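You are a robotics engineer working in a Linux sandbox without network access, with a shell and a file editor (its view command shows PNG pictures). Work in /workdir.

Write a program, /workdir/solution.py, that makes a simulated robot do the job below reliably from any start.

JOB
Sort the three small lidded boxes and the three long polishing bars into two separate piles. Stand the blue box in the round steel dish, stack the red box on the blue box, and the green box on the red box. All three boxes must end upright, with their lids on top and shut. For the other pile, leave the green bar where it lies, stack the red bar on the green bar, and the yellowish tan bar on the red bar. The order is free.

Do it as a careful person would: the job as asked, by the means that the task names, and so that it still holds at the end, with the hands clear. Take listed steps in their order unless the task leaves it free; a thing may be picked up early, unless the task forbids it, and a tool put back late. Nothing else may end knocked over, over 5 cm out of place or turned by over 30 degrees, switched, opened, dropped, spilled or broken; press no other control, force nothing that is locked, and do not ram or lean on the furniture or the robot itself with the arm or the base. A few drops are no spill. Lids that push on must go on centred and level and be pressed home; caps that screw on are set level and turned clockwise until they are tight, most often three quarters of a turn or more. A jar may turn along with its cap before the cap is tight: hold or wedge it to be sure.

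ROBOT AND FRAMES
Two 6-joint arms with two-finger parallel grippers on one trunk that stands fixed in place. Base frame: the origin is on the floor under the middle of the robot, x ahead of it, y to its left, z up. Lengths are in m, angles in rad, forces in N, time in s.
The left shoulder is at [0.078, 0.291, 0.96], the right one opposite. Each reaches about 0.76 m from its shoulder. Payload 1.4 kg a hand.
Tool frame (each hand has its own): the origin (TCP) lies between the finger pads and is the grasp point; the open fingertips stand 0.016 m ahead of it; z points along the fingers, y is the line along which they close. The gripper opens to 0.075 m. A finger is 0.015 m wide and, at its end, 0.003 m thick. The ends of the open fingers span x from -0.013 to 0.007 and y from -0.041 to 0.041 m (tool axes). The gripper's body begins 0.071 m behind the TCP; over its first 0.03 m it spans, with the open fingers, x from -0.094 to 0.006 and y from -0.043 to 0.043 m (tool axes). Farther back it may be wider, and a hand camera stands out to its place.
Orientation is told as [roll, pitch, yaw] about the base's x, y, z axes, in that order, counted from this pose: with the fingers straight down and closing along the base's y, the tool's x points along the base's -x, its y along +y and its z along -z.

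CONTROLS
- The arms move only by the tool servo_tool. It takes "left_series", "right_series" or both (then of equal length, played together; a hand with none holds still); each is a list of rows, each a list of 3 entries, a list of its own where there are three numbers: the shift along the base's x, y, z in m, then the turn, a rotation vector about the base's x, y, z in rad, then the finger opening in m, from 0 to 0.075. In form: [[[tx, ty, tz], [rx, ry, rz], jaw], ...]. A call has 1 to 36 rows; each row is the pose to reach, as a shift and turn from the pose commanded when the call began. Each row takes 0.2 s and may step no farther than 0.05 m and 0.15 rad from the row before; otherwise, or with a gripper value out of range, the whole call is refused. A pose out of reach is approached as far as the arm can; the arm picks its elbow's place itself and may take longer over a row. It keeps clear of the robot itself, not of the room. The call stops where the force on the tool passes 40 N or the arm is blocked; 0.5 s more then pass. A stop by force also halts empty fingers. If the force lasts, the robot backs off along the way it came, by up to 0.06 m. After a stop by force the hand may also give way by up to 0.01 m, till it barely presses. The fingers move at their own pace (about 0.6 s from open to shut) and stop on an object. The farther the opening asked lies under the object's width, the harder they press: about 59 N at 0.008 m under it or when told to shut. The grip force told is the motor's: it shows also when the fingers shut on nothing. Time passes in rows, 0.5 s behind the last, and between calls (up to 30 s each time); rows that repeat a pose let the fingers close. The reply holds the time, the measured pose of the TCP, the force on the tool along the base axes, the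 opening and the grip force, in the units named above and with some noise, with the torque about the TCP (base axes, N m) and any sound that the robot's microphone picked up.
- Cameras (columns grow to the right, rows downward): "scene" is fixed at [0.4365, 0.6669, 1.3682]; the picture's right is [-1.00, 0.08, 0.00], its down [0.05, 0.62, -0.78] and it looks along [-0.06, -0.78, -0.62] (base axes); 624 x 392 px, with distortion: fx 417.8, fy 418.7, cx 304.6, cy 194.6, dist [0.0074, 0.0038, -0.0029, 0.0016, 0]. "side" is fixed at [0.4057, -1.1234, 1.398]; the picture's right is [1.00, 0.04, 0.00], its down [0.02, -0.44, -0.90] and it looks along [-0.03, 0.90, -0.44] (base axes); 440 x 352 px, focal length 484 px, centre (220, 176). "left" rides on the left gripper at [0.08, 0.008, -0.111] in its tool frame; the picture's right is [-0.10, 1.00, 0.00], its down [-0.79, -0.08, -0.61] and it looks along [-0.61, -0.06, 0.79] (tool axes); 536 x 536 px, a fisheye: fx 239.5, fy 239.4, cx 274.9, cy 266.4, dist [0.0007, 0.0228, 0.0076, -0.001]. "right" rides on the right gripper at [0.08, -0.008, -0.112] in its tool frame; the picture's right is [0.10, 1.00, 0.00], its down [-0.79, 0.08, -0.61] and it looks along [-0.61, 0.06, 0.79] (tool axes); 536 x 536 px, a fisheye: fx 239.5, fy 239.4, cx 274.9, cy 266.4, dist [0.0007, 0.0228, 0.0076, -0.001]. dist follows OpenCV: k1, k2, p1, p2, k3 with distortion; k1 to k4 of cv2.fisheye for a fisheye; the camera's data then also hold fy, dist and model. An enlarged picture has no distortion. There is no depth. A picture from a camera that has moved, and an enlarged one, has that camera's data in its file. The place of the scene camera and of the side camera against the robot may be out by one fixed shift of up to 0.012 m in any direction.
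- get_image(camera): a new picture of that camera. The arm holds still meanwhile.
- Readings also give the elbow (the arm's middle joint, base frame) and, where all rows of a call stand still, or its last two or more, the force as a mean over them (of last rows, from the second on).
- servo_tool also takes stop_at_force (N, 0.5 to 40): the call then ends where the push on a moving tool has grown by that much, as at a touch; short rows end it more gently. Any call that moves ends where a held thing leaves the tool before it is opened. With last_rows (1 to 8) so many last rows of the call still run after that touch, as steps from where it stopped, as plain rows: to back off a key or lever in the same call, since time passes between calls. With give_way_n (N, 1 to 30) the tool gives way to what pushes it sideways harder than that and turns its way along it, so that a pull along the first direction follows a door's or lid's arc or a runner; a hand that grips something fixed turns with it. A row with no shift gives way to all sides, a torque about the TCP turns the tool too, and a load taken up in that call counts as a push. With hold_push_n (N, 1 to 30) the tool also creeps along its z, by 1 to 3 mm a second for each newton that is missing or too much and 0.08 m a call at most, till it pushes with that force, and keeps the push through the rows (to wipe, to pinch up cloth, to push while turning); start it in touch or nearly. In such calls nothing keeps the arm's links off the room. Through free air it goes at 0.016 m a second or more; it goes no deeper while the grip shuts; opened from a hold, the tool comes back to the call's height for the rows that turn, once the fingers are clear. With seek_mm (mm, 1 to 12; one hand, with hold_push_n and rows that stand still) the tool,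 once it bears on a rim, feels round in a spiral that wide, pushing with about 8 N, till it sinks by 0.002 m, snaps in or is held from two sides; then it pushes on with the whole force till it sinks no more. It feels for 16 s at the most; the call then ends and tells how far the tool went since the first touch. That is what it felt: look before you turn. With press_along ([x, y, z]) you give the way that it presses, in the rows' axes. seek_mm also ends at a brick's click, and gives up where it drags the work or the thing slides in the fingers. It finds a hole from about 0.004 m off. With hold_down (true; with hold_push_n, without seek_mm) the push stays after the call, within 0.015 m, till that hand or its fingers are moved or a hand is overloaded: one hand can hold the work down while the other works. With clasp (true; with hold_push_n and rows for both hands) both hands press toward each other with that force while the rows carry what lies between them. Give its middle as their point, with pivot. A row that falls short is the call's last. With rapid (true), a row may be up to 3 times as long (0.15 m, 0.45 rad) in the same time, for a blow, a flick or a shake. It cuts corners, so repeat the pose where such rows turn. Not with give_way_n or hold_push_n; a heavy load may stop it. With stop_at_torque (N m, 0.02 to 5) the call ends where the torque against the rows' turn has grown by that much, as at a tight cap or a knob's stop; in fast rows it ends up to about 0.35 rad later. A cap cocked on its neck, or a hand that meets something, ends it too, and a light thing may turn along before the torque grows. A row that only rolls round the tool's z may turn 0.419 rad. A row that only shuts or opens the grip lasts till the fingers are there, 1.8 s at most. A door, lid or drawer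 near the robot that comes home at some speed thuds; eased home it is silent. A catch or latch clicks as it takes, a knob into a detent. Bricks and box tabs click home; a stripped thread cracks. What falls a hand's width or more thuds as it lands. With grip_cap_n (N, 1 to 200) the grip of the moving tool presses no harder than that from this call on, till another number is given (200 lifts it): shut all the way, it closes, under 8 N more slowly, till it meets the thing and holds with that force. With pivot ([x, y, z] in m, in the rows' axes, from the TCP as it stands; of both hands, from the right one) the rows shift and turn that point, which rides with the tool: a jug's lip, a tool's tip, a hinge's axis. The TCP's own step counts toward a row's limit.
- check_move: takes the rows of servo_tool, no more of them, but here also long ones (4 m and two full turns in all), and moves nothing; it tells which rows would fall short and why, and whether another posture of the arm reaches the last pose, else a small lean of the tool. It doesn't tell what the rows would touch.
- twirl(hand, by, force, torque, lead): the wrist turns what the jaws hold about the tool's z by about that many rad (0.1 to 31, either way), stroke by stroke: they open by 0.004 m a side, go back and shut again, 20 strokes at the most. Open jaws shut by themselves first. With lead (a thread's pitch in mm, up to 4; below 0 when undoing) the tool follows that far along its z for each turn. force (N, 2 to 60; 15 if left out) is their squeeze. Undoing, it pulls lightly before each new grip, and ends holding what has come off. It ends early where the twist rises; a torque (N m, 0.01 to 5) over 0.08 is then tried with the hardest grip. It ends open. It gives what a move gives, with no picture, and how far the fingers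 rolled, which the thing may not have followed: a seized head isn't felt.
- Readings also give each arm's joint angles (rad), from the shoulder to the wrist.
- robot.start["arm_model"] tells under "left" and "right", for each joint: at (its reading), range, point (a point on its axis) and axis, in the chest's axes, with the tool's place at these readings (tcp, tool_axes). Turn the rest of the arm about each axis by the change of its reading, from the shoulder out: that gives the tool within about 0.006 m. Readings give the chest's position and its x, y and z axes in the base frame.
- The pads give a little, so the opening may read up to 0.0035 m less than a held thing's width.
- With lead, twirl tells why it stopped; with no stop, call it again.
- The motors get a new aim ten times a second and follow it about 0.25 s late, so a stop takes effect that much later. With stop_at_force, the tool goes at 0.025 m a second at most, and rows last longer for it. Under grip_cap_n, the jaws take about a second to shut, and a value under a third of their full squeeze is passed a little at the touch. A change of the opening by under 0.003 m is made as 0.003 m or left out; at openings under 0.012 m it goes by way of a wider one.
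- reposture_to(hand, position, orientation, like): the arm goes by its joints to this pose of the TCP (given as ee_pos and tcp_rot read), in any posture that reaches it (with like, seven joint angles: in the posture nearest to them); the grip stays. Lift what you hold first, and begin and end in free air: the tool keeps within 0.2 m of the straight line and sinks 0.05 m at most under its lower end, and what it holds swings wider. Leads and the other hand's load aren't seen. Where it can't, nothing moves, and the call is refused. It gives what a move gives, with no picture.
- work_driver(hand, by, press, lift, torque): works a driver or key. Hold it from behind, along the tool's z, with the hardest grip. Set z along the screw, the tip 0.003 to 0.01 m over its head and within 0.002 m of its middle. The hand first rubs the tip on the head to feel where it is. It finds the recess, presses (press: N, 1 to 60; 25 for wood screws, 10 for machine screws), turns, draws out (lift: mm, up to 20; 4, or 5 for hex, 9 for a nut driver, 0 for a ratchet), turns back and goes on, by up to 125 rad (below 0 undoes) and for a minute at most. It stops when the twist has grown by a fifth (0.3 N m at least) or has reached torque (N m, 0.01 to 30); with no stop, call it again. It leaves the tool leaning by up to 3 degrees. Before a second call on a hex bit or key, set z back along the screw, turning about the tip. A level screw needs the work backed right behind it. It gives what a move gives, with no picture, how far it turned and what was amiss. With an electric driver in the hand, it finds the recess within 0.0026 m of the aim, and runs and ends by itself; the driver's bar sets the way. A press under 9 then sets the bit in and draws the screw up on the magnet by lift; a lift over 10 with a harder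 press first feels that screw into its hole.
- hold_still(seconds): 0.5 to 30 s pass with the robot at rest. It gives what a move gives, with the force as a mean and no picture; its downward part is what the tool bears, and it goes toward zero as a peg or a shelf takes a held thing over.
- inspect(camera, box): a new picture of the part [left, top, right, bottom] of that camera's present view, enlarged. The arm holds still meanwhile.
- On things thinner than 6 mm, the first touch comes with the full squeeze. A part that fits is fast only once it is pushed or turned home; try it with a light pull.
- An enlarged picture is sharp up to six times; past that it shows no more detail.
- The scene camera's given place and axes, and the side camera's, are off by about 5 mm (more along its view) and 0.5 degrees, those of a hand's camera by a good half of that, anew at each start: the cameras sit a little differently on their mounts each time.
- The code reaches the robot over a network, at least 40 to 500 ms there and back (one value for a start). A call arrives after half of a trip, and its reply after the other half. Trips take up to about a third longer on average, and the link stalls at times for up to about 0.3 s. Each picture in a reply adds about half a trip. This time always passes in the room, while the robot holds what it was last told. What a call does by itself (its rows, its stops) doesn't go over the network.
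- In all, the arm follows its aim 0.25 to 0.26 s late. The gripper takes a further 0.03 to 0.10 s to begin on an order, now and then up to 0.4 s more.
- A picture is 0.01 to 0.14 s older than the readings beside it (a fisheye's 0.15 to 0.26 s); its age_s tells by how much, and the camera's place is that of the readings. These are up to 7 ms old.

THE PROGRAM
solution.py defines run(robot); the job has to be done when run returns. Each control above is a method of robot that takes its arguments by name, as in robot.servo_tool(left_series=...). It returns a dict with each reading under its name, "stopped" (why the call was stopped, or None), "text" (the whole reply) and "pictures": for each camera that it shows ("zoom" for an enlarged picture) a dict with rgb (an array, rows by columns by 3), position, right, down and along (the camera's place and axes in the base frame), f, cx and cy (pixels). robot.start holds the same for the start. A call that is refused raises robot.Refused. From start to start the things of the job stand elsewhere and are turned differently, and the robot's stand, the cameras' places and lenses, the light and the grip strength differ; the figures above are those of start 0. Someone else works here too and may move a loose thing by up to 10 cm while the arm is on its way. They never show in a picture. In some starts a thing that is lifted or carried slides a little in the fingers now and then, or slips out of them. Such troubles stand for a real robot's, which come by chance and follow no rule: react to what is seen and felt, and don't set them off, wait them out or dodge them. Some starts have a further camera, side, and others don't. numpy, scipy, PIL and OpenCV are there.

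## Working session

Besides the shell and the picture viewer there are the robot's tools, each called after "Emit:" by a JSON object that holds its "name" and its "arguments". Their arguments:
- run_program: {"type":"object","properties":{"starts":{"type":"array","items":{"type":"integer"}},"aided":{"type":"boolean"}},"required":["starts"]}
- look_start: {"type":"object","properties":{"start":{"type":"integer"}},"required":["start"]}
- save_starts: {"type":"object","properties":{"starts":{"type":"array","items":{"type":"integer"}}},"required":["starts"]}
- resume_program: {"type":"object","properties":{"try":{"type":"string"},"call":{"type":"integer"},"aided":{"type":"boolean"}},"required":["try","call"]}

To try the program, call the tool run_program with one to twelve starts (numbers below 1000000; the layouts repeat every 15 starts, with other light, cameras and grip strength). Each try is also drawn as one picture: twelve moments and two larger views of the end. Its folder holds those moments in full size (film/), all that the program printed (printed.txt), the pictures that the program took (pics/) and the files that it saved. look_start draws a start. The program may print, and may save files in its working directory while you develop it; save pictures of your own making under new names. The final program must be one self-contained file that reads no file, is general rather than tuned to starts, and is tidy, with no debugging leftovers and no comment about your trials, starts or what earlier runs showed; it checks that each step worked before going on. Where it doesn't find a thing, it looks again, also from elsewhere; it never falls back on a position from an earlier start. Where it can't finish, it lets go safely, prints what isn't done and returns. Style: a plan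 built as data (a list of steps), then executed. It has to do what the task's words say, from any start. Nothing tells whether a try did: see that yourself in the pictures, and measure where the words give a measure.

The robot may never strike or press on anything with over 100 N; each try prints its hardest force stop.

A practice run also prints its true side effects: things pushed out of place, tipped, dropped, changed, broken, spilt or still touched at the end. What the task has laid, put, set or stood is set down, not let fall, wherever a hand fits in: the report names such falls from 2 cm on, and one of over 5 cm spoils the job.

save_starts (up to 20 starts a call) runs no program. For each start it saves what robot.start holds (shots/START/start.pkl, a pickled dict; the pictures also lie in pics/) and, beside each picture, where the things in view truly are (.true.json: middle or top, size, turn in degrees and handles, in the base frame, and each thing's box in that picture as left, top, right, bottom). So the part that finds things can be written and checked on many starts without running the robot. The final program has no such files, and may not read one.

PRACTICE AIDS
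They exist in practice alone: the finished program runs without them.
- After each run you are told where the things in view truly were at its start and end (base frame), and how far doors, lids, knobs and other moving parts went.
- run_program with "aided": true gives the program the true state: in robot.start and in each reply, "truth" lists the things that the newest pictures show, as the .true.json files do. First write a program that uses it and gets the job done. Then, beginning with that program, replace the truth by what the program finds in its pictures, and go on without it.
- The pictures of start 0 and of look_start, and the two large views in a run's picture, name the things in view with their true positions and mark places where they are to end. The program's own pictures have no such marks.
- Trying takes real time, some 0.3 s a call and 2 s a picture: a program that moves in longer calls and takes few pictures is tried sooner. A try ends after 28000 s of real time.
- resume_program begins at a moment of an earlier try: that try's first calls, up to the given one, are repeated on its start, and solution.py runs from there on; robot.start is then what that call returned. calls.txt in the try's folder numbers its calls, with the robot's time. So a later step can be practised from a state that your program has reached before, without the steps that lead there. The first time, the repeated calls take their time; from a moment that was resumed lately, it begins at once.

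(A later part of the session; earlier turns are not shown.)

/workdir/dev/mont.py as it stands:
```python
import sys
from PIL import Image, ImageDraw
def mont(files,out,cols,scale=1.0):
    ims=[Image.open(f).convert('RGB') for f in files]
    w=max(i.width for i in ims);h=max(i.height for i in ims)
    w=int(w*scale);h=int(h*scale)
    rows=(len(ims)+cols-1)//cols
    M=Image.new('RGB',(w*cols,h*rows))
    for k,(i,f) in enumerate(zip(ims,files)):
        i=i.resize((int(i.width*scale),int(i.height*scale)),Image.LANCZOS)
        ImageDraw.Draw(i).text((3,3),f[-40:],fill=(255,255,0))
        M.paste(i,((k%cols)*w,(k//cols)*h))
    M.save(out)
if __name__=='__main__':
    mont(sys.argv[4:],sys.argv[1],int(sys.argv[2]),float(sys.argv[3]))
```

Emit:
{"name": "run_program", "arguments": {"starts": [6,13,4,10,11,23,24,25,26,27,28,29], "aided": true}}

```text
start 6: the program ran to its end; ended at 345 s after 217 calls; force stops 0; side effects: none; picture: runs/015_start6/film.png
truly, at the start (base frame, m): ring box middle [0.289, 0.074, 0.77], turned -1.0 degrees; steel parts dish middle [0.448, 0.087, 0.781], turned -137.0 degrees; ring box middle [0.334, 0.256, 0.77], turned -54.0 degrees; blue ring box lid middle [0.289, 0.074, 0.791], turned to -0.0 degrees (shut 0.0, open 95.0); ring box middle [0.447, 0.272, 0.77], turned 116.0 degrees; red ring box lid middle [0.334, 0.256, 0.791], turned to -0.0 degrees (shut 0.0, open 95.0); red rouge bar middle [0.42, -0.126, 0.772], turned 127.0 degrees; green compound bar middle [0.498, -0.048, 0.772], turned -89.0 degrees; new tan compound bar middle [0.288, -0.227, 0.772], turned 53.0 degrees; green ring box lid middle [0.447, 0.272, 0.791], turned to -0.0 degrees (shut 0.0, open 95.0); mid-size patterned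 cast silver ring middle [0.57, 0.328, 0.77], turned 174.0 degrees; small cast silver signet ring middle [0.566, 0.366, 0.768], turned -119.0 degrees; casting dish middle [0.585, 0.35, 0.769], turned 94.0 degrees; small narrow plain cast silver ring middle [0.604, 0.318, 0.768], turned -27.0 degrees; mid-size cast silver signet ring middle [0.603, 0.351, 0.769], turned 40.0 degrees; large wide plain cast silver ring middle [0.598, 0.383, 0.769], turned 107.0 degrees
truly, at the end (base frame, m): ring box middle [0.448, 0.09, 0.784], turned 0.0 degrees; steel parts dish middle [0.448, 0.087, 0.781], turned -137.0 degrees; ring box middle [0.449, 0.09, 0.821], turned -90.0 degrees; blue ring box lid middle [0.448, 0.09, 0.805], turned to -0.0 degrees (shut 0.0, open 95.0); ring box middle [0.449, 0.09, 0.858], turned 90.0 degrees; red ring box lid middle [0.449, 0.09, 0.842], turned to -0.0 degrees (shut 0.0, open 95.0); red rouge bar middle [0.499, -0.047, 0.796], turned 91.0 degrees; green compound bar middle [0.498, -0.048, 0.772], turned -89.0 degrees; new tan compound bar middle [0.5, -0.046, 0.82], turned -119.0 degrees
truly, parts that move: blue ring box lid turns from 0 (shut) to 95 (open) degrees: -0 at the start, -0 to -0 on the way, -0 at the end; red ring box lid turns from 0 (shut) to 95 (open) degrees: -0 at the start, -0 to 0.1 on the way, -0 at the end; green ring box lid turns from 0 (shut) to 95 (open) degrees: -0 at the start, -0 to -0 on the way, -0 at the end; outlet switch turns from -12 (shut) to 12 (open) degrees: 12 at the start, 12 to 12 on the way, 12 at the end; sanding spindle turns from 0 (shut) to 360 (open) degrees: 0 at the start, 0 to 0 on the way, 0 at the end
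clock 345.0 pictures 78 real 275

start 13: the program ran to its end; ended at 323 s after 213 calls; force stops 0; side effects: none; picture: runs/015_start13/film.png
truly, at the start (base frame, m): ring box middle [0.298, -0.04, 0.77], turned -145.0 degrees; steel parts dish middle [0.48, -0.01, 0.781], turned 90.0 degrees; ring box middle [0.321, 0.14, 0.77], turned -80.0 degrees; blue ring box lid middle [0.298, -0.04, 0.791], turned to -0.0 degrees (shut 0.0, open 95.0); ring box middle [0.396, 0.226, 0.77], turned -133.0 degrees; red ring box lid middle [0.321, 0.14, 0.791], turned to -0.0 degrees (shut 0.0, open 95.0); red rouge bar middle [0.356, -0.148, 0.772], turned 1.0 degrees; green compound bar middle [0.478, -0.22, 0.772], turned -112.0 degrees; new tan compound bar middle [0.399, -0.358, 0.772], turned -132.0 degrees; green ring box lid middle [0.396, 0.226, 0.791], turned to -0.0 degrees (shut 0.0, open 95.0); motor cord middle [0.591, -0.512, 0.782]; mid-size patterned cast silver ring middle [0.57, 0.228, 0.77], turned 174.0 degrees; small cast silver signet ring middle [0.566, 0.266, 0.768], turned -119.0 degrees; casting dish middle [0.585, 0.25, 0.769], turned 94.0 degrees; small narrow plain cast silver ring middle [0.604, 0.218, 0.768], turned -27.0 degrees; plastic bag middle [0.662, -0.522, 0.766]
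truly, at the end (base frame, m): ring box middle [0.48, -0.01, 0.784], turned 76.0 degrees; steel parts dish middle [0.48, -0.01, 0.781], turned 90.0 degrees; ring box middle [0.48, -0.011, 0.821], turned 166.0 degrees; blue ring box lid middle [0.48, -0.01, 0.805], turned to -0.0 degrees (shut 0.0, open 95.0); ring box middle [0.482, -0.011, 0.858], turned -104.0 degrees; red ring box lid middle [0.48, -0.011, 0.842], turned to -0.0 degrees (shut 0.0, open 95.0); red rouge bar middle [0.477, -0.217, 0.796], turned -111.0 degrees; green compound bar middle [0.478, -0.219, 0.772], turned -112.0 degrees; new tan compound bar middle [0.476, -0.22, 0.82], turned -112.0 degrees
truly, parts that move: blue ring box lid turns from 0 (shut) to 95 (open) degrees: -0 at the start, -0 to 1.6 on the way, -0 at the end; red ring box lid turns from 0 (shut) to 95 (open) degrees: -0 at the start, -0 to -0 on the way, -0 at the end; green ring box lid turns from 0 (shut) to 95 (open) degrees: -0 at the start, -0 to 0.4 on the way, -0 at the end; sanding spindle turns from 0 (shut) to 360 (open) degrees: 0 at the start, 0 to 0 on the way, 0 at the end
Stacking the blue box: lost sight of the blue box.
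clock 322.8 pictures 78 real 269

start 4: the program ran to its end; ended at 345 s after 237 calls; force stops 0; side effects: none; picture: runs/015_start4/film.png
truly, at the start (base frame, m): ring box middle [0.343, 0.034, 0.77], turned -59.0 degrees; steel parts dish middle [0.53, 0.125, 0.781], turned -3.0 degrees; ring box middle [0.391, 0.153, 0.77], turned -82.0 degrees; blue ring box lid middle [0.343, 0.034, 0.791], turned to -0.0 degrees (shut 0.0, open 95.0); ring box middle [0.508, 0.266, 0.77], turned 18.0 degrees; red ring box lid middle [0.391, 0.153, 0.791], turned to -0.0 degrees (shut 0.0, open 95.0); red rouge bar middle [0.38, -0.05, 0.772], turned 90.0 degrees; green compound bar middle [0.538, -0.053, 0.772], turned -67.0 degrees; new tan compound bar middle [0.355, -0.115, 0.772], turned 111.0 degrees; green ring box lid middle [0.508, 0.266, 0.791], turned to -0.0 degrees (shut 0.0, open 95.0); mid-size patterned cast silver ring middle [0.62, 0.328, 0.77], turned 174.0 degrees; small cast silver signet ring middle [0.616, 0.366, 0.768], turned -119.0 degrees; casting dish middle [0.635, 0.35, 0.769], turned 94.0 degrees; small narrow plain cast silver ring middle [0.654, 0.318, 0.768], turned -27.0 degrees; mid-size cast silver signet ring middle [0.653, 0.351, 0.769], turned 40.0 degrees; large wide plain cast silver ring middle [0.648, 0.383, 0.769], turned 107.0 degrees
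truly, at the end (base frame, m): ring box middle [0.529, 0.127, 0.784], turned 28.0 degrees; steel parts dish middle [0.53, 0.125, 0.781], turned -3.0 degrees; ring box middle [0.528, 0.123, 0.821], turned -153.0 degrees; blue ring box lid middle [0.529, 0.127, 0.805], turned to -0.0 degrees (shut 0.0, open 95.0); ring box middle [0.528, 0.123, 0.858], turned 117.0 degrees; red ring box lid middle [0.528, 0.123, 0.842], turned to -0.0 degrees (shut 0.0, open 95.0); red rouge bar middle [0.537, -0.054, 0.796], turned 114.0 degrees; green compound bar middle [0.538, -0.053, 0.772], turned -67.0 degrees; new tan compound bar middle [0.539, -0.053, 0.82], turned 114.0 degrees
truly, parts that move: blue ring box lid turns from 0 (shut) to 95 (open) degrees: -0 at the start, -0 to -0 on the way, -0 at the end; red ring box lid turns from 0 (shut) to 95 (open) degrees: -0 at the start, -0 to -0 on the way, -0 at the end; green ring box lid turns from 0 (shut) to 95 (open) degrees: -0 at the start, -0 to 3.5 on the way, 3 at the end; outlet switch turns from -12 (shut) to 12 (open) degrees: 12 at the start, 12 to 12 on the way, 12 at the end; sanding spindle turns from 0 (shut) to 360 (open) degrees: 0 at the start, 0 to 0 on the way, 0 at the end
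Stacking the blue box: lost sight of the blue box.
clock 345.2 pictures 88 real 295

start 10: the program ran to its end; ended at 479 s after 257 calls; force stops 0; side effects: none; picture: runs/015_start10/film.png
truly, at the start (base frame, m): ring box middle [0.397, -0.035, 0.77], turned 10.0 degrees; steel parts dish middle [0.58, -0.01, 0.781], turned 90.0 degrees; ring box middle [0.429, 0.072, 0.77], turned 135.0 degrees; blue ring box lid middle [0.397, -0.035, 0.791], turned to -0.0 degrees (shut 0.0, open 95.0); ring box middle [0.485, 0.164, 0.77], turned 59.0 degrees; red ring box lid middle [0.429, 0.072, 0.791], turned to -0.0 degrees (shut 0.0, open 95.0); red rouge bar middle [0.468, -0.154, 0.772], turned -169.0 degrees; green compound bar middle [0.525, -0.178, 0.772], turned 176.0 degrees; new tan compound bar middle [0.374, -0.242, 0.772], turned 172.0 degrees; green ring box lid middle [0.485, 0.164, 0.791], turned to -0.0 degrees (shut 0.0, open 95.0); mid-size patterned cast silver ring middle [0.67, 0.228, 0.77], turned 174.0 degrees; small cast silver signet ring middle [0.666, 0.266, 0.768], turned -119.0 degrees; casting dish middle [0.685, 0.25, 0.769], turned 94.0 degrees; small narrow plain cast silver ring middle [0.704, 0.218, 0.768], turned -27.0 degrees
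truly, at the end (base frame, m): ring box middle [0.456, -0.004, 0.77], turned 10.0 degrees; steel parts dish middle [0.58, -0.01, 0.781], turned 90.0 degrees; ring box middle [0.429, 0.072, 0.77], turned 135.0 degrees; blue ring box lid middle [0.456, -0.005, 0.791], turned to -0.0 degrees (shut 0.0, open 95.0); ring box middle [0.485, 0.164, 0.77], turned 59.0 degrees; red ring box lid middle [0.429, 0.072, 0.791], turned to -0.0 degrees (shut 0.0, open 95.0); red rouge bar middle [0.527, -0.181, 0.796], turned -4.0 degrees; green compound bar middle [0.525, -0.178, 0.772], turned 176.0 degrees; new tan compound bar middle [0.53, -0.185, 0.82], turned 175.0 degrees
truly, parts that move: blue ring box lid turns from 0 (shut) to 95 (open) degrees: -0 at the start, -0 to -0 on the way, -0 at the end; red ring box lid turns from 0 (shut) to 95 (open) degrees: -0 at the start, -0 to -0 on the way, -0 at the end; green ring box lid turns from 0 (shut) to 95 (open) degrees: -0 at the start, -0 to -0 on the way, -0 at the end; sanding spindle turns from 0 (shut) to 360 (open) degrees: 0 at the start, 0 to 0 on the way, 0 at the end
Stacking the red bar: lost sight of the green bar.
Stacking the blue box: lost sight of the blue box.
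Stacking the red bar: lost sight of the green bar.
Stacking the blue box: no hand can take the blue box to the dish.
Stacking the blue box: lost sight of the blue box.
Stacking the blue box: lost sight of the blue box.
Stacking the blue box: lost sight of the blue box.
Stacking the blue box: lost sight of the blue box.
Not done: the blue box is not on the dish.
Not done: the red box is not on the blue box.
Not done: the green box is not on the red box.
clock 478.7 pictures 75 real 360

start 11: the program ran to its end; ended at 524 s after 319 calls; force stops 0; side effects: none; picture: runs/015_start11/film.png
truly, at the start (base frame, m): ring box middle [0.356, -0.039, 0.77], turned -126.0 degrees; steel parts dish middle [0.52, 0.002, 0.781], turned -174.0 degrees; ring box middle [0.377, 0.046, 0.77], turned -72.0 degrees; blue ring box lid middle [0.356, -0.039, 0.791], turned to -0.0 degrees (shut 0.0, open 95.0); ring box middle [0.415, 0.25, 0.77], turned -43.0 degrees; red ring box lid middle [0.377, 0.046, 0.791], turned to -0.0 degrees (shut 0.0, open 95.0); red rouge bar middle [0.405, -0.153, 0.772], turned 95.0 degrees; green compound bar middle [0.495, -0.245, 0.772], turned -167.0 degrees; new tan compound bar middle [0.402, -0.243, 0.772], turned -158.0 degrees; green ring box lid middle [0.415, 0.25, 0.791], turned to -0.0 degrees (shut 0.0, open 95.0); mid-size patterned cast silver ring middle [0.62, 0.228, 0.77], turned 174.0 degrees; small cast silver signet ring middle [0.616, 0.266, 0.768], turned -119.0 degrees; casting dish middle [0.635, 0.25, 0.769], turned 94.0 degrees; small narrow plain cast silver ring middle [0.654, 0.218, 0.768], turned -27.0 degrees; mid-size cast silver signet ring middle [0.653, 0.251, 0.769], turned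 40.0 degrees; large wide plain cast silver ring middle [0.648, 0.283, 0.769], turned 107.0 degrees
truly, at the end (base frame, m): ring box middle [0.521, 0.002, 0.784], turned -154.0 degrees; steel parts dish middle [0.52, 0.002, 0.781], turned -173.0 degrees; ring box middle [0.526, 0.003, 0.821], turned -154.0 degrees; blue ring box lid middle [0.521, 0.003, 0.805], turned to -0.0 degrees (shut 0.0, open 95.0); ring box middle [0.527, 0.001, 0.858], turned -153.0 degrees; red ring box lid middle [0.526, 0.003, 0.842], turned to -0.0 degrees (shut 0.0, open 95.0); red rouge bar middle [0.496, -0.244, 0.796], turned -167.0 degrees; green compound bar middle [0.495, -0.245, 0.772], turned -167.0 degrees; new tan compound bar middle [0.495, -0.244, 0.82], turned -167.0 degrees
truly, parts that move: blue ring box lid turns from 0 (shut) to 95 (open) degrees: -0 at the start, -0 to 3.8 on the way, -0 at the end; red ring box lid turns from 0 (shut) to 95 (open) degrees: -0 at the start, -0 to 1.1 on the way, -0 at the end; green ring box lid turns from 0 (shut) to 95 (open) degrees: -0 at the start, -0 to -0 on the way, -0 at the end; sanding spindle turns from 0 (shut) to 360 (open) degrees: 0 at the start, 0 to 0 on the way, 0 at the end
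Stacking the blue box: the blue box slid in the fingers.
Stacking the red box: the red box slid in the fingers.
Stacking the red box: the hand does not come to rest at the red box.
Stacking the red box: the red box is not where it was taken to be.
Stacking the red box: the red box slid in the fingers.
clock 523.1 pictures 105 real 393

start 23: the program ran to its end; ended at 674 s after 288 calls; force stops 2, the hardest at 40 N; side effects: ring box tipped; picture: runs/015_start23/film.png
truly, at the start (base frame, m): ring box middle [0.401, -0.015, 0.77], turned 67.0 degrees; steel parts dish middle [0.582, 0.019, 0.781], turned -3.0 degrees; ring box middle [0.456, 0.153, 0.77], turned -23.0 degrees; blue ring box lid middle [0.401, -0.015, 0.791], turned to -0.0 degrees (shut 0.0, open 95.0); ring box middle [0.507, 0.316, 0.77], turned -53.0 degrees; red ring box lid middle [0.456, 0.153, 0.791], turned to -0.0 degrees (shut 0.0, open 95.0); red rouge bar middle [0.43, -0.1, 0.772], turned 90.0 degrees; green compound bar middle [0.554, -0.21, 0.772], turned 31.0 degrees; new tan compound bar middle [0.407, -0.192, 0.772], turned -68.0 degrees; green ring box lid middle [0.507, 0.316, 0.791], turned to -0.0 degrees (shut 0.0, open 95.0); mid-size patterned cast silver ring middle [0.67, 0.278, 0.77], turned 174.0 degrees; small cast silver signet ring middle [0.666, 0.316, 0.768], turned -119.0 degrees; casting dish middle [0.685, 0.3, 0.769], turned 94.0 degrees; small narrow plain cast silver ring middle [0.704, 0.268, 0.768], turned -27.0 degrees; mid-size cast silver signet ring middle [0.703, 0.301, 0.769], turned 40.0 degrees; large wide plain cast silver ring middle [0.698, 0.333, 0.769], turned 107.0 degrees
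truly, at the end (base frame, m): ring box middle [0.6, 0.009, 0.784], turned 63.0 degrees; steel parts dish middle [0.582, 0.019, 0.781], turned -3.0 degrees; ring box middle [0.554, 0.031, 0.803], turned -117.0 degrees; blue ring box lid middle [0.601, 0.009, 0.805], turned to -0.0 degrees (shut 0.0, open 95.0); ring box middle [0.507, 0.316, 0.77], turned -53.0 degrees; red ring box lid middle [0.541, 0.038, 0.818], turned to 0.2 degrees (shut 0.0, open 95.0); red rouge bar middle [0.556, -0.21, 0.796], turned -149.0 degrees; green compound bar middle [0.554, -0.21, 0.772], turned 31.0 degrees; new tan compound bar middle [0.56, -0.211, 0.82], turned -149.0 degrees
truly, parts that move: blue ring box lid turns from 0 (shut) to 95 (open) degrees: -0 at the start, -0 to 0.1 on the way, -0 at the end; red ring box lid turns from 0 (shut) to 95 (open) degrees: -0 at the start, -0 to 0.2 on the way, 0.2 at the end; green ring box lid turns from 0 (shut) to 95 (open) degrees: -0 at the start, -0 to -0 on the way, -0 at the end; sanding spindle turns from 0 (shut) to 360 (open) degrees: 0 at the start, 0 to 0 on the way, 0 at the end
Stacking the red box: the arm was stopped: stopped in row 4 (left hand): the force on the tool passed its limit at 40 N (the readings are from after the stop); the commanded pose is now the measured one.
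While putting it back, the arm was stopped: stopped in row 3 (left hand): the force on the tool passed its limit at 40 N (the readings are from after the stop); the commanded pose is now the measured one.
Stacking the red box: the blue box is not where it was taken to be.
Stacking the blue box: the blue box is not where it was taken to be.
Stacking the blue box: the blue box is not where it was taken to be.
Stacking the blue box: the blue box is nowhere to be seen.
Stacking the blue box: the blue box is not where it was taken to be.
Stacking the blue box: the blue box is not where it was taken to be.
Not done: the blue box is not on the dish.
Not done: the red box is not on the blue box.
Not done: the green box is not on the red box.
clock 673.4 pictures 95 real 439

start 24: the program ran to its end; ended at 312 s after 208 calls; force stops 0; side effects: none; picture: runs/015_start24/film.png
truly, at the start (base frame, m): ring box middle [0.297, -0.115, 0.77], turned -86.0 degrees; steel parts dish middle [0.48, -0.01, 0.781], turned 90.0 degrees; ring box middle [0.353, 0.029, 0.77], turned 90.0 degrees; blue ring box lid middle [0.297, -0.115, 0.791], turned to -0.0 degrees (shut 0.0, open 95.0); ring box middle [0.411, 0.218, 0.77], turned -140.0 degrees; red ring box lid middle [0.353, 0.029, 0.791], turned to -0.0 degrees (shut 0.0, open 95.0); red rouge bar middle [0.296, -0.225, 0.772], turned 150.0 degrees; green compound bar middle [0.48, -0.216, 0.772], turned -110.0 degrees; new tan compound bar middle [0.307, -0.383, 0.772], turned 55.0 degrees; green ring box lid middle [0.411, 0.218, 0.791], turned to -0.0 degrees (shut 0.0, open 95.0); mid-size patterned cast silver ring middle [0.57, 0.228, 0.77], turned 174.0 degrees; small cast silver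 signet ring middle [0.566, 0.266, 0.768], turned -119.0 degrees; small narrow plain cast silver ring middle [0.604, 0.218, 0.768], turned -27.0 degrees; casting dish middle [0.585, 0.25, 0.769], turned 94.0 degrees; red polishing mop middle [0.665, 0.056, 0.769], turned 90.0 degrees; mid-size cast silver signet ring middle [0.603, 0.251, 0.769], turned 40.0 degrees
truly, at the end (base frame, m): ring box middle [0.479, -0.011, 0.784], turned -166.0 degrees; steel parts dish middle [0.48, -0.01, 0.781], turned 90.0 degrees; ring box middle [0.481, -0.012, 0.821], turned 104.0 degrees; blue ring box lid middle [0.479, -0.01, 0.805], turned to -0.0 degrees (shut 0.0, open 95.0); ring box middle [0.481, -0.012, 0.858], turned -165.0 degrees; red ring box lid middle [0.481, -0.012, 0.842], turned to -0.0 degrees (shut 0.0, open 95.0); red rouge bar middle [0.481, -0.219, 0.796], turned 69.0 degrees; green compound bar middle [0.48, -0.216, 0.772], turned -110.0 degrees; new tan compound bar middle [0.48, -0.222, 0.82], turned 69.0 degrees
truly, parts that move: blue ring box lid turns from 0 (shut) to 95 (open) degrees: -0 at the start, -0 to 0.1 on the way, -0 at the end; red ring box lid turns from 0 (shut) to 95 (open) degrees: -0 at the start, -0 to -0 on the way, -0 at the end; green ring box lid turns from 0 (shut) to 95 (open) degrees: -0 at the start, -0 to 0.1 on the way, -0 at the end; sanding spindle turns from 0 (shut) to 360 (open) degrees: 0 at the start, 0 to 0 on the way, 0 at the end
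clock 311.6 pictures 77 real 262

start 25: the program ran to its end; ended at 719 s after 384 calls; force stops 0; side effects: none; picture: runs/015_start25/film.png
truly, at the start (base frame, m): ring box middle [0.397, -0.035, 0.77], turned 10.0 degrees; steel parts dish middle [0.58, -0.01, 0.781], turned 90.0 degrees; ring box middle [0.429, 0.072, 0.77], turned 135.0 degrees; blue ring box lid middle [0.397, -0.035, 0.791], turned to -0.0 degrees (shut 0.0, open 95.0); ring box middle [0.485, 0.164, 0.77], turned 59.0 degrees; red ring box lid middle [0.429, 0.072, 0.791], turned to -0.0 degrees (shut 0.0, open 95.0); red rouge bar middle [0.468, -0.154, 0.772], turned -169.0 degrees; green compound bar middle [0.525, -0.178, 0.772], turned 176.0 degrees; new tan compound bar middle [0.374, -0.242, 0.772], turned 172.0 degrees; green ring box lid middle [0.485, 0.164, 0.791], turned to -0.0 degrees (shut 0.0, open 95.0)
truly, at the end (base frame, m): ring box middle [0.578, -0.01, 0.784], turned -93.0 degrees; steel parts dish middle [0.58, -0.01, 0.781], turned 90.0 degrees; ring box middle [0.575, -0.011, 0.821], turned 88.0 degrees; blue ring box lid middle [0.577, -0.01, 0.805], turned to -0.0 degrees (shut 0.0, open 95.0); ring box middle [0.576, -0.014, 0.858], turned 72.0 degrees; red ring box lid middle [0.576, -0.011, 0.842], turned to -0.0 degrees (shut 0.0, open 95.0); red rouge bar middle [0.526, -0.176, 0.796], turned -4.0 degrees; green compound bar middle [0.525, -0.178, 0.772], turned 176.0 degrees; new tan compound bar middle [0.381, -0.243, 0.772], turned 172.0 degrees
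truly, parts that move: blue ring box lid turns from 0 (shut) to 95 (open) degrees: -0 at the start, -0 to -0 on the way, -0 at the end; red ring box lid turns from 0 (shut) to 95 (open) degrees: -0 at the start, -0 to -0 on the way, -0 at the end; green ring box lid turns from 0 (shut) to 95 (open) degrees: -0 at the start, -0 to -0 on the way, -0 at the end
Stacking the red bar: lost sight of the green bar.
solution.py:853: RuntimeWarning: Mean of empty slice.
  ends = min(seen.good[lengthwise > 0.7].mean(), seen.good[lengthwise < -0.7].mean())
  ret = ret.dtype.type(ret / rcount)
Stacking the tan bar: the tan bar slid in the fingers.
Stacking the tan bar: the tan bar is not where it was taken to be.
Stacking the tan bar: the tan bar is not where it was taken to be.
Stacking the tan bar: the tan bar is not where it was taken to be.
Stacking the tan bar: the tan bar is not where it was taken to be.
Stacking the tan bar: the tan bar is nowhere to be seen.
Not done: the tan bar is not on the red bar.
clock 719.0 pictures 118 real 487

start 26: the program ran to its end; ended at 442 s after 241 calls; force stops 0; side effects: none; picture: runs/015_start26/film.png
truly, at the start (base frame, m): ring box middle [0.356, -0.039, 0.77], turned -126.0 degrees; steel parts dish middle [0.52, 0.002, 0.781], turned -174.0 degrees; ring box middle [0.377, 0.046, 0.77], turned -72.0 degrees; blue ring box lid middle [0.356, -0.039, 0.791], turned to -0.0 degrees (shut 0.0, open 95.0); ring box middle [0.415, 0.25, 0.77], turned -43.0 degrees; red ring box lid middle [0.377, 0.046, 0.791], turned to -0.0 degrees (shut 0.0, open 95.0); red rouge bar middle [0.405, -0.153, 0.772], turned 95.0 degrees; green compound bar middle [0.495, -0.245, 0.772], turned -167.0 degrees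; new tan compound bar middle [0.402, -0.243, 0.772], turned -158.0 degrees; green ring box lid middle [0.415, 0.25, 0.791], turned to -0.0 degrees (shut 0.0, open 95.0); mid-size patterned cast silver ring middle [0.62, 0.228, 0.77], turned 174.0 degrees; small cast silver signet ring middle [0.616, 0.266, 0.768], turned -119.0 degrees; casting dish middle [0.635, 0.25, 0.769], turned 94.0 degrees; small narrow plain cast silver ring middle [0.654, 0.218, 0.768], turned -27.0 degrees; mid-size cast silver signet ring middle [0.653, 0.251, 0.769], turned 40.0 degrees; large wide plain cast silver ring middle [0.648, 0.283, 0.769], turned 107.0 degrees
truly, at the end (base frame, m): ring box middle [0.519, 0.002, 0.784], turned 180.0 degrees; steel parts dish middle [0.52, 0.002, 0.781], turned -174.0 degrees; ring box middle [0.522, 0.002, 0.821], turned -91.0 degrees; blue ring box lid middle [0.519, 0.002, 0.805], turned to -0.0 degrees (shut 0.0, open 95.0); ring box middle [0.523, 0.002, 0.858], turned -90.0 degrees; red ring box lid middle [0.521, 0.002, 0.842], turned to -0.0 degrees (shut 0.0, open 95.0); red rouge bar middle [0.496, -0.243, 0.796], turned 13.0 degrees; green compound bar middle [0.495, -0.245, 0.772], turned -167.0 degrees; new tan compound bar middle [0.496, -0.244, 0.82], turned -167.0 degrees
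truly, parts that move: blue ring box lid turns from 0 (shut) to 95 (open) degrees: -0 at the start, -0 to -0 on the way, -0 at the end; red ring box lid turns from 0 (shut) to 95 (open) degrees: -0 at the start, -0 to 0.2 on the way, -0 at the end; green ring box lid turns from 0 (shut) to 95 (open) degrees: -0 at the start, -0 to 0.2 on the way, -0 at the end; sanding spindle turns from 0 (shut) to 360 (open) degrees: 0 at the start, 0 to 0 on the way, 0 at the end
Stacking the red bar: lost sight of the green bar.
clock 440.9 pictures 81 real 339

start 27: the program ran to its end; ended at 508 s after 297 calls; force stops 0; side effects: none; picture: runs/015_start27/film.png
truly, at the start (base frame, m): ring box middle [0.407, 0.002, 0.77], turned -164.0 degrees; steel parts dish middle [0.58, 0.04, 0.781], turned 90.0 degrees; ring box middle [0.438, 0.087, 0.77], turned 145.0 degrees; blue ring box lid middle [0.407, 0.002, 0.791], turned to -0.0 degrees (shut 0.0, open 95.0); ring box middle [0.482, 0.314, 0.77], turned 54.0 degrees; red ring box lid middle [0.438, 0.087, 0.791], turned to -0.0 degrees (shut 0.0, open 95.0); red rouge bar middle [0.423, -0.11, 0.772], turned -67.0 degrees; green compound bar middle [0.555, -0.112, 0.772], turned -95.0 degrees; new tan compound bar middle [0.466, -0.308, 0.772], turned -73.0 degrees; green ring box lid middle [0.482, 0.314, 0.791], turned to -0.0 degrees (shut 0.0, open 95.0); mid-size patterned cast silver ring middle [0.67, 0.278, 0.77], turned 174.0 degrees
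truly, at the end (base frame, m): ring box middle [0.581, 0.039, 0.784], turned 132.0 degrees; steel parts dish middle [0.58, 0.04, 0.781], turned 90.0 degrees; ring box middle [0.586, 0.04, 0.821], turned 42.0 degrees; blue ring box lid middle [0.582, 0.039, 0.805], turned to -0.0 degrees (shut 0.0, open 95.0); ring box middle [0.589, 0.037, 0.858], turned 42.0 degrees; red ring box lid middle [0.586, 0.039, 0.842], turned to -0.0 degrees (shut 0.0, open 95.0); red rouge bar middle [0.555, -0.112, 0.796], turned -96.0 degrees; green compound bar middle [0.555, -0.112, 0.772], turned -95.0 degrees; new tan compound bar middle [0.558, -0.111, 0.82], turned -95.0 degrees
truly, parts that move: blue ring box lid turns from 0 (shut) to 95 (open) degrees: -0 at the start, -0 to -0 on the way, -0 at the end; red ring box lid turns from 0 (shut) to 95 (open) degrees: -0 at the start, -0 to -0 on the way, -0 at the end; green ring box lid turns from 0 (shut) to 95 (open) degrees: -0 at the start, -0 to 0.7 on the way, -0 at the end; sanding spindle turns from 0 (shut) to 360 (open) degrees: 0 at the start, 0 to 0 on the way, 0 at the end
Stacking the red box: lost sight of the red box.
Stacking the green box: lost sight of the red box.
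Stacking the green box: the green box slid in the fingers.
clock 507.1 pictures 103 real 417

start 28: the program ran to its end; ended at 324 s after 201 calls; force stops 0; side effects: none; picture: runs/015_start28/film.png
truly, at the start (base frame, m): ring box middle [0.298, -0.04, 0.77], turned -145.0 degrees; steel parts dish middle [0.48, -0.01, 0.781], turned 90.0 degrees; ring box middle [0.321, 0.14, 0.77], turned -80.0 degrees; blue ring box lid middle [0.298, -0.04, 0.791], turned to -0.0 degrees (shut 0.0, open 95.0); ring box middle [0.396, 0.226, 0.77], turned -133.0 degrees; red ring box lid middle [0.321, 0.14, 0.791], turned to -0.0 degrees (shut 0.0, open 95.0); red rouge bar middle [0.356, -0.148, 0.772], turned 1.0 degrees; green compound bar middle [0.478, -0.22, 0.772], turned -112.0 degrees; new tan compound bar middle [0.399, -0.358, 0.772], turned -132.0 degrees; green ring box lid middle [0.396, 0.226, 0.791], turned to -0.0 degrees (shut 0.0, open 95.0); mid-size patterned cast silver ring middle [0.57, 0.228, 0.77], turned 174.0 degrees; small cast silver signet ring middle [0.566, 0.266, 0.768], turned -119.0 degrees; casting dish middle [0.585, 0.25, 0.769], turned 94.0 degrees; small narrow plain cast silver ring middle [0.604, 0.218, 0.768], turned -27.0 degrees; mid-size cast silver signet ring middle [0.603, 0.251, 0.769], turned 40.0 degrees; large wide plain cast silver ring middle [0.598, 0.283, 0.769], turned 107.0 degrees
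truly, at the end (base frame, m): ring box middle [0.478, -0.011, 0.784], turned 76.0 degrees; steel parts dish middle [0.48, -0.01, 0.781], turned 90.0 degrees; ring box middle [0.478, -0.012, 0.821], turned -105.0 degrees; blue ring box lid middle [0.478, -0.011, 0.805], turned to -0.0 degrees (shut 0.0, open 95.0); ring box middle [0.479, -0.013, 0.858], turned -105.0 degrees; red ring box lid middle [0.478, -0.012, 0.842], turned to -0.0 degrees (shut 0.0, open 95.0); red rouge bar middle [0.477, -0.221, 0.796], turned -112.0 degrees; green compound bar middle [0.478, -0.22, 0.772], turned -112.0 degrees; new tan compound bar middle [0.477, -0.221, 0.82], turned -112.0 degrees
truly, parts that move: blue ring box lid turns from 0 (shut) to 95 (open) degrees: -0 at the start, -0 to 2 on the way, -0 at the end; red ring box lid turns from 0 (shut) to 95 (open) degrees: -0 at the start, -0 to -0 on the way, -0 at the end; green ring box lid turns from 0 (shut) to 95 (open) degrees: -0 at the start, -0 to 0.1 on the way, 0.1 at the end; sanding spindle turns from 0 (shut) to 360 (open) degrees: 0 at the start, 0 to 0 on the way, 0 at the end
clock 323.6 pictures 75 real 265

start 29: the program ran to its end; ended at 331 s after 194 calls; force stops 0; side effects: none; picture: runs/015_start29/film.png
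truly, at the start (base frame, m): ring box middle [0.334, 0.045, 0.77], turned 62.0 degrees; steel parts dish middle [0.531, 0.105, 0.781], turned -93.0 degrees; ring box middle [0.498, 0.242, 0.77], turned 10.0 degrees; blue ring box lid middle [0.334, 0.045, 0.791], turned to -0.0 degrees (shut 0.0, open 95.0); ring box middle [0.528, 0.353, 0.77], turned 63.0 degrees; red ring box lid middle [0.498, 0.242, 0.791], turned to -0.0 degrees (shut 0.0, open 95.0); red rouge bar middle [0.392, -0.071, 0.772], turned -115.0 degrees; green compound bar middle [0.534, -0.124, 0.772], turned -105.0 degrees; new tan compound bar middle [0.399, -0.204, 0.772], turned -52.0 degrees; green ring box lid middle [0.528, 0.353, 0.791], turned to -0.0 degrees (shut 0.0, open 95.0); mid-size patterned cast silver ring middle [0.62, 0.328, 0.77], turned 174.0 degrees; small cast silver signet ring middle [0.616, 0.366, 0.768], turned -119.0 degrees; casting dish middle [0.635, 0.35, 0.769], turned 94.0 degrees; small narrow plain cast silver ring middle [0.654, 0.318, 0.768], turned -27.0 degrees
truly, at the end (base frame, m): ring box middle [0.529, 0.106, 0.784], turned 46.0 degrees; steel parts dish middle [0.531, 0.105, 0.781], turned -93.0 degrees; ring box middle [0.531, 0.104, 0.821], turned 46.0 degrees; blue ring box lid middle [0.529, 0.106, 0.805], turned to -0.0 degrees (shut 0.0, open 95.0); ring box middle [0.533, 0.103, 0.858], turned 46.0 degrees; red ring box lid middle [0.531, 0.104, 0.842], turned to -0.0 degrees (shut 0.0, open 95.0); red rouge bar middle [0.533, -0.125, 0.796], turned -105.0 degrees; green compound bar middle [0.534, -0.124, 0.772], turned -105.0 degrees; new tan compound bar middle [0.532, -0.126, 0.82], turned -104.0 degrees
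truly, parts that move: blue ring box lid turns from 0 (shut) to 95 (open) degrees: -0 at the start, -0 to -0 on the way, -0 at the end; red ring box lid turns from 0 (shut) to 95 (open) degrees: -0 at the start, -0 to -0 on the way, -0 at the end; green ring box lid turns from 0 (shut) to 95 (open) degrees: -0 at the start, -0 to -0 on the way, -0 at the end; outlet switch turns from -12 (shut) to 12 (open) degrees: 12 at the start, 12 to 12 on the way, 12 at the end; sanding spindle turns from 0 (shut) to 360 (open) degrees: 0 at the start, 0 to 0 on the way, 0 at the end; table drawer slides from 0 (shut) to 330 (open) mm: 92 at the start, 92 to 92 on the way, 92 at the end
clock 330.7 pictures 70 real 262
```

```bash
cd /workdir; grep -h " camera" runs/015*/log.txt | sed 's/.*camera//; s/\[\[.*\]\]//' | tr '\n' ';'; echo; for s in 10 25 26 27; do echo "== $s"; grep -v "neighbour" runs/015_start$s/log.txt | grep "failed\|TROUBLE" | cut -c1-110 | sed 's/\([0-9]\.[0-9][0-9][0-9]\)[0-9]*/\1/g' | head -14 | grep -v "lost sight"; done
```

```text
 left  [-0.6 -1.3  2.8]; right  [-2.1  0.6  3. ]; left  [-1.8 -1.7  6.4]; right  [2.1 0.2 0.4]; left  [-4.6 -1.5 -0.1]; not found right; left  [2.2 2.  5.1]; right  [-0.6  1.7  2.2]; left  [-0.   2.8  3.4]; not found right; left  [-4.3  0.9  4.5]; right  [1.6 0.4 4. ]; left  [-2.4 -3.2  5.4]; right  [ 2.8 -0.2 -3.2]; left  [-1.3  0.1  7.2]; right  [ 3.2 -1.5  2. ]; left  [ 1.3 -2.6  4.8]; right  [ 5.8 -2.  -0.9]; left  [-2.6  0.4  8. ]; right  [-6.5  0.3 10.7]; left  [1.4 3.3 3.4]; right  [ 3.5 -0.7  1.2]; left  [1.6 1.  5.2]; right  [ 2.7  3.  -4.3];
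== 10
[83 #14] measure failed green bar 0.0 0.158 1.0 0.0
[146 #21] measure failed blue box 0.0 1.0 0.999 0.0
[194 #31] measure failed green bar 0.0 0.133 0.999 0.0
[256 #33] TROUBLE no hand can take the blue box to the dish
[412 #61] measure failed blue box 0.483 1.0 0.999 -0.000
[426 #65] measure failed blue box 0.433 1.0 0.999 -0.000
[442 #69] measure failed blue box 0.5 1.0 0.999 -0.000
[463 #74] measure failed blue box 0.516 1.0 0.999 -0.001
== 25
[82 #14] measure failed green bar 0.0 0.15 1.0 0.0
[450 #90] TROUBLE the tan bar slid in the fingers
[487 #92] measure failed tan bar 0.541 1.0 0.997 -0.038
[487 #93] measure failed tan bar 0.533 1.0 0.996 -0.037
[487 #93] TROUBLE the tan bar is not where it was taken to be
[518 #96] measure failed tan bar 0.55 1.0 0.999 -0.040
[518 #97] measure failed tan bar 0.541 1.0 0.998 -0.038
[518 #97] TROUBLE the tan bar is not where it was taken to be
[556 #101] measure failed tan bar 0.931 0.725 0.999 -0.042
[556 #102] measure failed tan bar 0.15 1.0 0.999 -0.001
[556 #102] TROUBLE the tan bar is not where it was taken to be
[636 #110] measure failed tan bar 0.821 0.791 0.992 -0.036
[636 #111] measure failed tan bar 0.0 1.0 1.0 0.0
== 26
[84 #16] measure failed green bar 1.0 0.041 0.999 -1.033e-05
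[209 #39] measure failed blue box 0.6 1.0 0.999 0.001
== 27
[247 #52] measure failed red box 0.008 1.0 0.999 0.001
[366 #81] measure failed red box 0.043 0.191 0.999 6.066
[423 #88] TROUBLE the green box slid in the fingers
```

```bash
cd /workdir; grep -v "neighbour" runs/015_start23/log.txt | grep -B9 -A3 -m1 "TROUBLE" | cut -c1-170
```

```text
[316 #54] hold red box q 0.94 ends 0.83 change(tool) [-0.2 -1.6 -0.5] [0.2 1.3 0.3] y -0.2 err [-3.9 -5.2  1.3] tilt 1.5 true (0, -0.0)
[316 #54] travel left [0.584 0.011 0.875] merit 0.000 cruise 0.873
[320 #55] hold red box q 0.95 ends 0.86 change(tool) [ 0. -0.  0.] [-0.1 -0.2  0.1] y -0.2 err [-3.9 -4.8  1.2] tilt 1.4 true (1, -0.0)
[324 #56] hold red box q 1.00 ends 1.00 change(tool) [ 1.1 -0.   0.8] [-0.1 -4.2 -0.5] y -0.2 err [ 0.1 -6.4  4.6] tilt 3.5 true (3, 0.0)
[328 #57] hold red box q 0.98 ends 1.00 change(tool) [0.8 0.1 1. ] [-0.4 -3.8 -0.7] y -0.2 err [ 2.7 -6.8  8.9] tilt 7.1 true (4, -0.0)
[334 #58] locate blue box [((0.6), ([0.597, 0.005])), ((0.22), ([ 0.625, -0.024])), ((0.01), ([ 0.704, -0.035]))]
[334 #59] hold red box q 1.00 ends 1.00 change(tool) [ 0.1 -0.1 -0.1] [ 0.3 -0.   0.2] y -0.3 err [ 3.8 -9.  12.1] tilt 7.7 true (3, -0.0)
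[334 #59] measure blue box [0.5937 0.0074] yaw 60 q 0.76 share 0.72 lean [-1.2 -1.9  0.6] sag -7.5 err [ 11.1 -11.6   0. ] yaw -3.5
[340 #59]   ! stopped in row 4 (left hand): the force on the tool passed its limit at 40 N (the readings are from after the stop); the commanded pose is now the measured 
[340 #59] TROUBLE the arm was stopped: stopped in row 4 (left hand): the force on the tool passed its limit at 40 N (the readings are from after the stop); the commanded 
[340 #59] travel left [0.452 0.145 0.842] merit -0.005 cruise 0.902
[342 #59]   ! stopped in row 3 (left hand): the force on the tool passed its limit at 40 N (the readings are from after the stop); the commanded pose is now the measured 
[344 #59] travel left [0.132 0.56  0.97 ] merit 0.000 cruise 0.916
```

```bash
cd /workdir; awk '$1>319 && $1<346' runs/015_start23/moves.txt | cut -c1-130; R=runs/015_start23; P=$(ls $R/pics/*.png | grep -v 000_ | sed -n '56p;58p'); python dev/mont.py view/a.png 4 0.7 $P $R/fit_059_* runs/015_start10/fit_014_*green* runs/015_start10/fit_061_* runs/015_start27/fit_081_*red* $(ls runs/015_start25/fit_090_* | head -1)
```

```text
319.5 left rows 8 last [-1.2  0.7 70.8] pos [0.4519, 0.1456, 0.8674] F [1.0, -0.3, -2.2] w 0.0532 gf 59 lag [ -3. -14.  -3.  -1. -
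323.7 left rows 13 last [ 44.  -37.5 -12.2] pos [0.4982, 0.1061, 0.8681] F [-1.3, -0.9, 1.2] w 0.0532 gf 59 lag [ -2. -14.  -5.   
328.1 left rows 13 last [ 47.7 -46.5   2.3] pos [0.5415, 0.0603, 0.8682] F [-5.8, 2.9, -1.1] w 0.0535 gf 59 lag [-1. 19. -4.  3. -
332.6 left rows 13 last [ 40.2 -47.5   0.8] pos [0.5849, 0.01, 0.8714] F [-8.5, 3.8, -0.6] w 0.0535 gf 59 lag [ -1.  16.  -6. -10.
334.2 left rows 3 last [ 1.4  1.4 10.4] pos [0.5846, 0.0118, 0.8679] F [2.6, -2.4, -0.6] w 0.0535 gf 59 lag [ -3.   7.  12. -10.  
338.3 left rows 6 last [ 5.2 -3.4 -2.6] pos [0.5947, 0.0075, 0.8864] F [-8.0, 3.1, -0.1] w 0.0535 gf 59 lag [ -2. -23.  24. -19.  
340.5 left rows 4 last [-4.6  0.7 -8.9] pos [0.581, 0.0145, 0.8496] F [-3.7, 2.0, -2.2] w 0.0535 gf 60 lag [ -0.  46. -44.  43.   
342.5 left rows 7 last [-11.8   6.3  63.6] pos [0.5707, 0.0192, 0.8438] F [-9.3, 5.1, -3.8] w 0.0535 gf 59 lag [0. 0. 2. 0. 0. 0.]
344.3 left rows 3 last [0 0 0] pos [0.5704, 0.0204, 0.8405] F [10.8, -4.9, 0.1] w 0.0750 gf 0 lag [0. 0. 2. 0. 0. 0.] 
```

View /workdir/view/a.png

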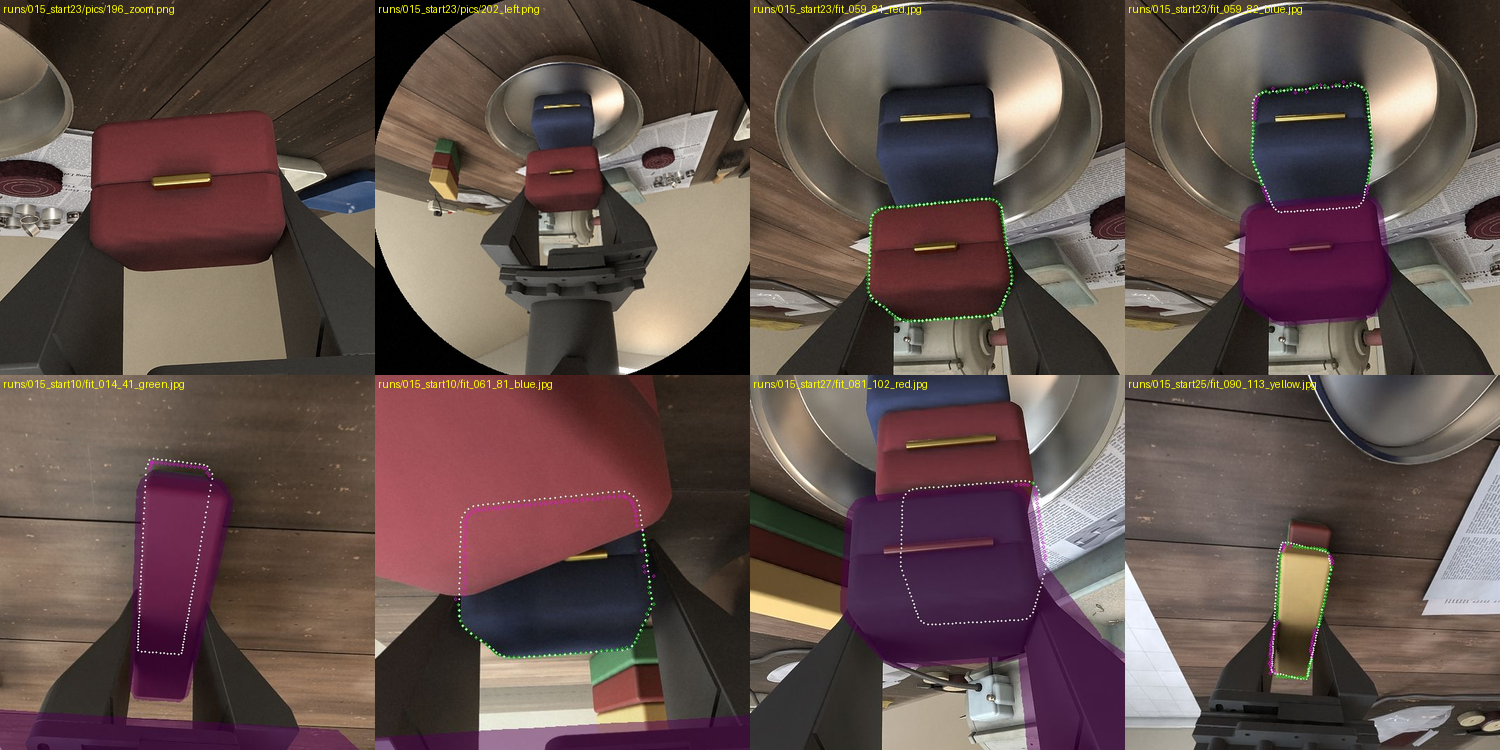

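```bash
cd /workdir; grep -v neighbour runs/015_start25/log.txt | grep -A14 "#87\]" | grep -v "^--" | cut -c1-165 | head -15; echo; grep -v neighbour runs/015_start27/log.txt | grep "#79\]\|#80\]\|#81\]" | cut -c1-165; grep -n "" runs/015_start23/calls.txt | awk -F'[ :]+' '$0~/33[0-9]\.|34[01]\./' | cut -c1-120 | head; R=runs/015_start25; python dev/mont.py view/a.png 4 0.7 $R/fit_092_* $R/fit_101_* $(ls $R/pics/*.png | grep -v 000_ | sed -n '91p') runs/015_start27/fit_080_*red*
```

```text
[436 #87] hold tan bar q 0.80 ends 1.00 change(tool) [-0.1 -0.1  0.5] [ 0.5 -0.2 -0.1] y 0.2 err [-2.3 -0.2 -0.9] tilt 0.9 true (0,)
[436 #87] measure red bar [ 0.5254 -0.1764] yaw -92 q 1.00 share 0.52 lean [ 1.1 -0.9  0.6] sag 11.5 err [-0.6 -0.4  0. ] yaw 2.1
[440 #88] hold tan bar q 0.80 ends 1.00 change(tool) [-1.1 -0.   0.6] [-0.1  1.1  0.3] y 0.2 err [-1.4 -1.7  4.4] tilt 14.0 true (0,)
[440 #88] measure red bar [ 0.5255 -0.1814] yaw -92 q 1.00 share 0.14 lean [ 1.1 -0.9  0.6] sag 11.5 err [-0.5 -5.4  0. ] yaw 2.1
[440 #88]   off [-0.2 -3.2  2. ] [-1.1 -0.2  0.5]
[445 #89] hold tan bar q 0.69 ends 0.93 change(tool) [-3.  -0.5  3.5] [ 1.5 -0.1  1. ] y -0.5 err [-1.8 -5.5  2. ] tilt 27.5 true (1,)
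[445 #89] measure red bar [ 0.5247 -0.1898] yaw -92 q 0.74 share 0.19 lean [ 1.1 -0.9  0.6] sag 11.3 err [ -1.3 -13.8   0. ] yaw 2.3
[445 #89]   off [-1.2 -2.9  6.4] [ 0.4 -1.7  1.3]
[450 #90] hold tan bar q 0.62 ends nan change(tool) [-5.8 -0.6  6.8] [ 2.  -0.5  2. ] y -1.7 err [-3.1 -9.6 -5.7] tilt 47.2 true (2,)
[450 #90] TROUBLE the tan bar slid in the fingers
[450 #90] travel right [ 0.375 -0.238  0.842] merit 0.000 cruise 0.912
[480 #90] travel right [ 0.371 -0.243  0.865] merit 0.000 cruise 0.860
[487 #91] locate tan bar [((0.24), ([ 0.377, -0.281])), ((0.14), ([ 0.376, -0.281])), ((0.03), ([ 0.329, -0.287]))]
[487 #92] measure failed tan bar 0.5416666666666666 1.0 0.9974166242685831 -0.038854714891342845
[487 #93] measure failed tan bar 0.5333333333333333 1.0 0.9961466181516304 -0.037007860551537486

[352 #79] hold green box q 0.89 ends 1.00 change(tool) [-0.1 -0.4  0.1] [ 0.7 -0.4  0.5] y -0.4 err [ 3.  -3.  -0.3] tilt 0.9 true (1, 0.3)
[352 #79] measure red box [0.592  0.0348] yaw -47 q 0.85 share 0.50 lean [-0.9 -3.3  0.8] sag 6.8 err [ 8.4 -5.7  0. ] yaw -0.3
[352 #79]   off [17.3 -6.2 11.6] [ 0.3 -0.9  0.4]
[359 #80] hold green box q 0.96 ends 1.00 change(tool) [ 0.   0.1 -0.2] [-0.2  0.1 -0.2] y -0.3 err [-1.   0.1 -2.8] tilt 2.1 true (3, 0.3)
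[359 #80] measure red box [0.593  0.0344] yaw -47 q 0.68 share 0.66 lean [-0.9 -3.3  0.8] sag 6.5 err [ 9.5 -5.6  0. ] yaw -0.5
[359 #80]   off [ 15.3  -7.8 -18.9] [ 1.   1.9 -0.4]
[366 #81] hold green box q 0.94 ends 1.00 change(tool) [0.  0.1 0.1] [-0.4 -0.2 -0.3] y -0.2 err [ -4.2   0.8 -12.4] tilt 2.9 true (1, 0.3)
[366 #81] measure failed red box 0.043478260869565216 0.19166666666666668 0.9999999999529973 6.0662009165546316e-05
[366 #81] TROUBLE lost sight of the red box
[366 #81] travel left [0.485 0.31  0.842] merit -0.014 cruise 0.942
[368 #81]   ! None ["left hand out of reach, approached as far as the arm can: row 4 (row 4: the arm can't take that pose from this posture; short by 0.014 m and 0.0
[398 #81] travel left [0.484 0.311 0.866] merit 0.000 cruise 0.857
164:164 332.6 s servo_tool
165:165 334.2 s servo_tool
166:166 334.7 s get_image
167:167 335.8 s inspect
168:168 338.3 s servo_tool
169:169 340.5 s servo_tool
```

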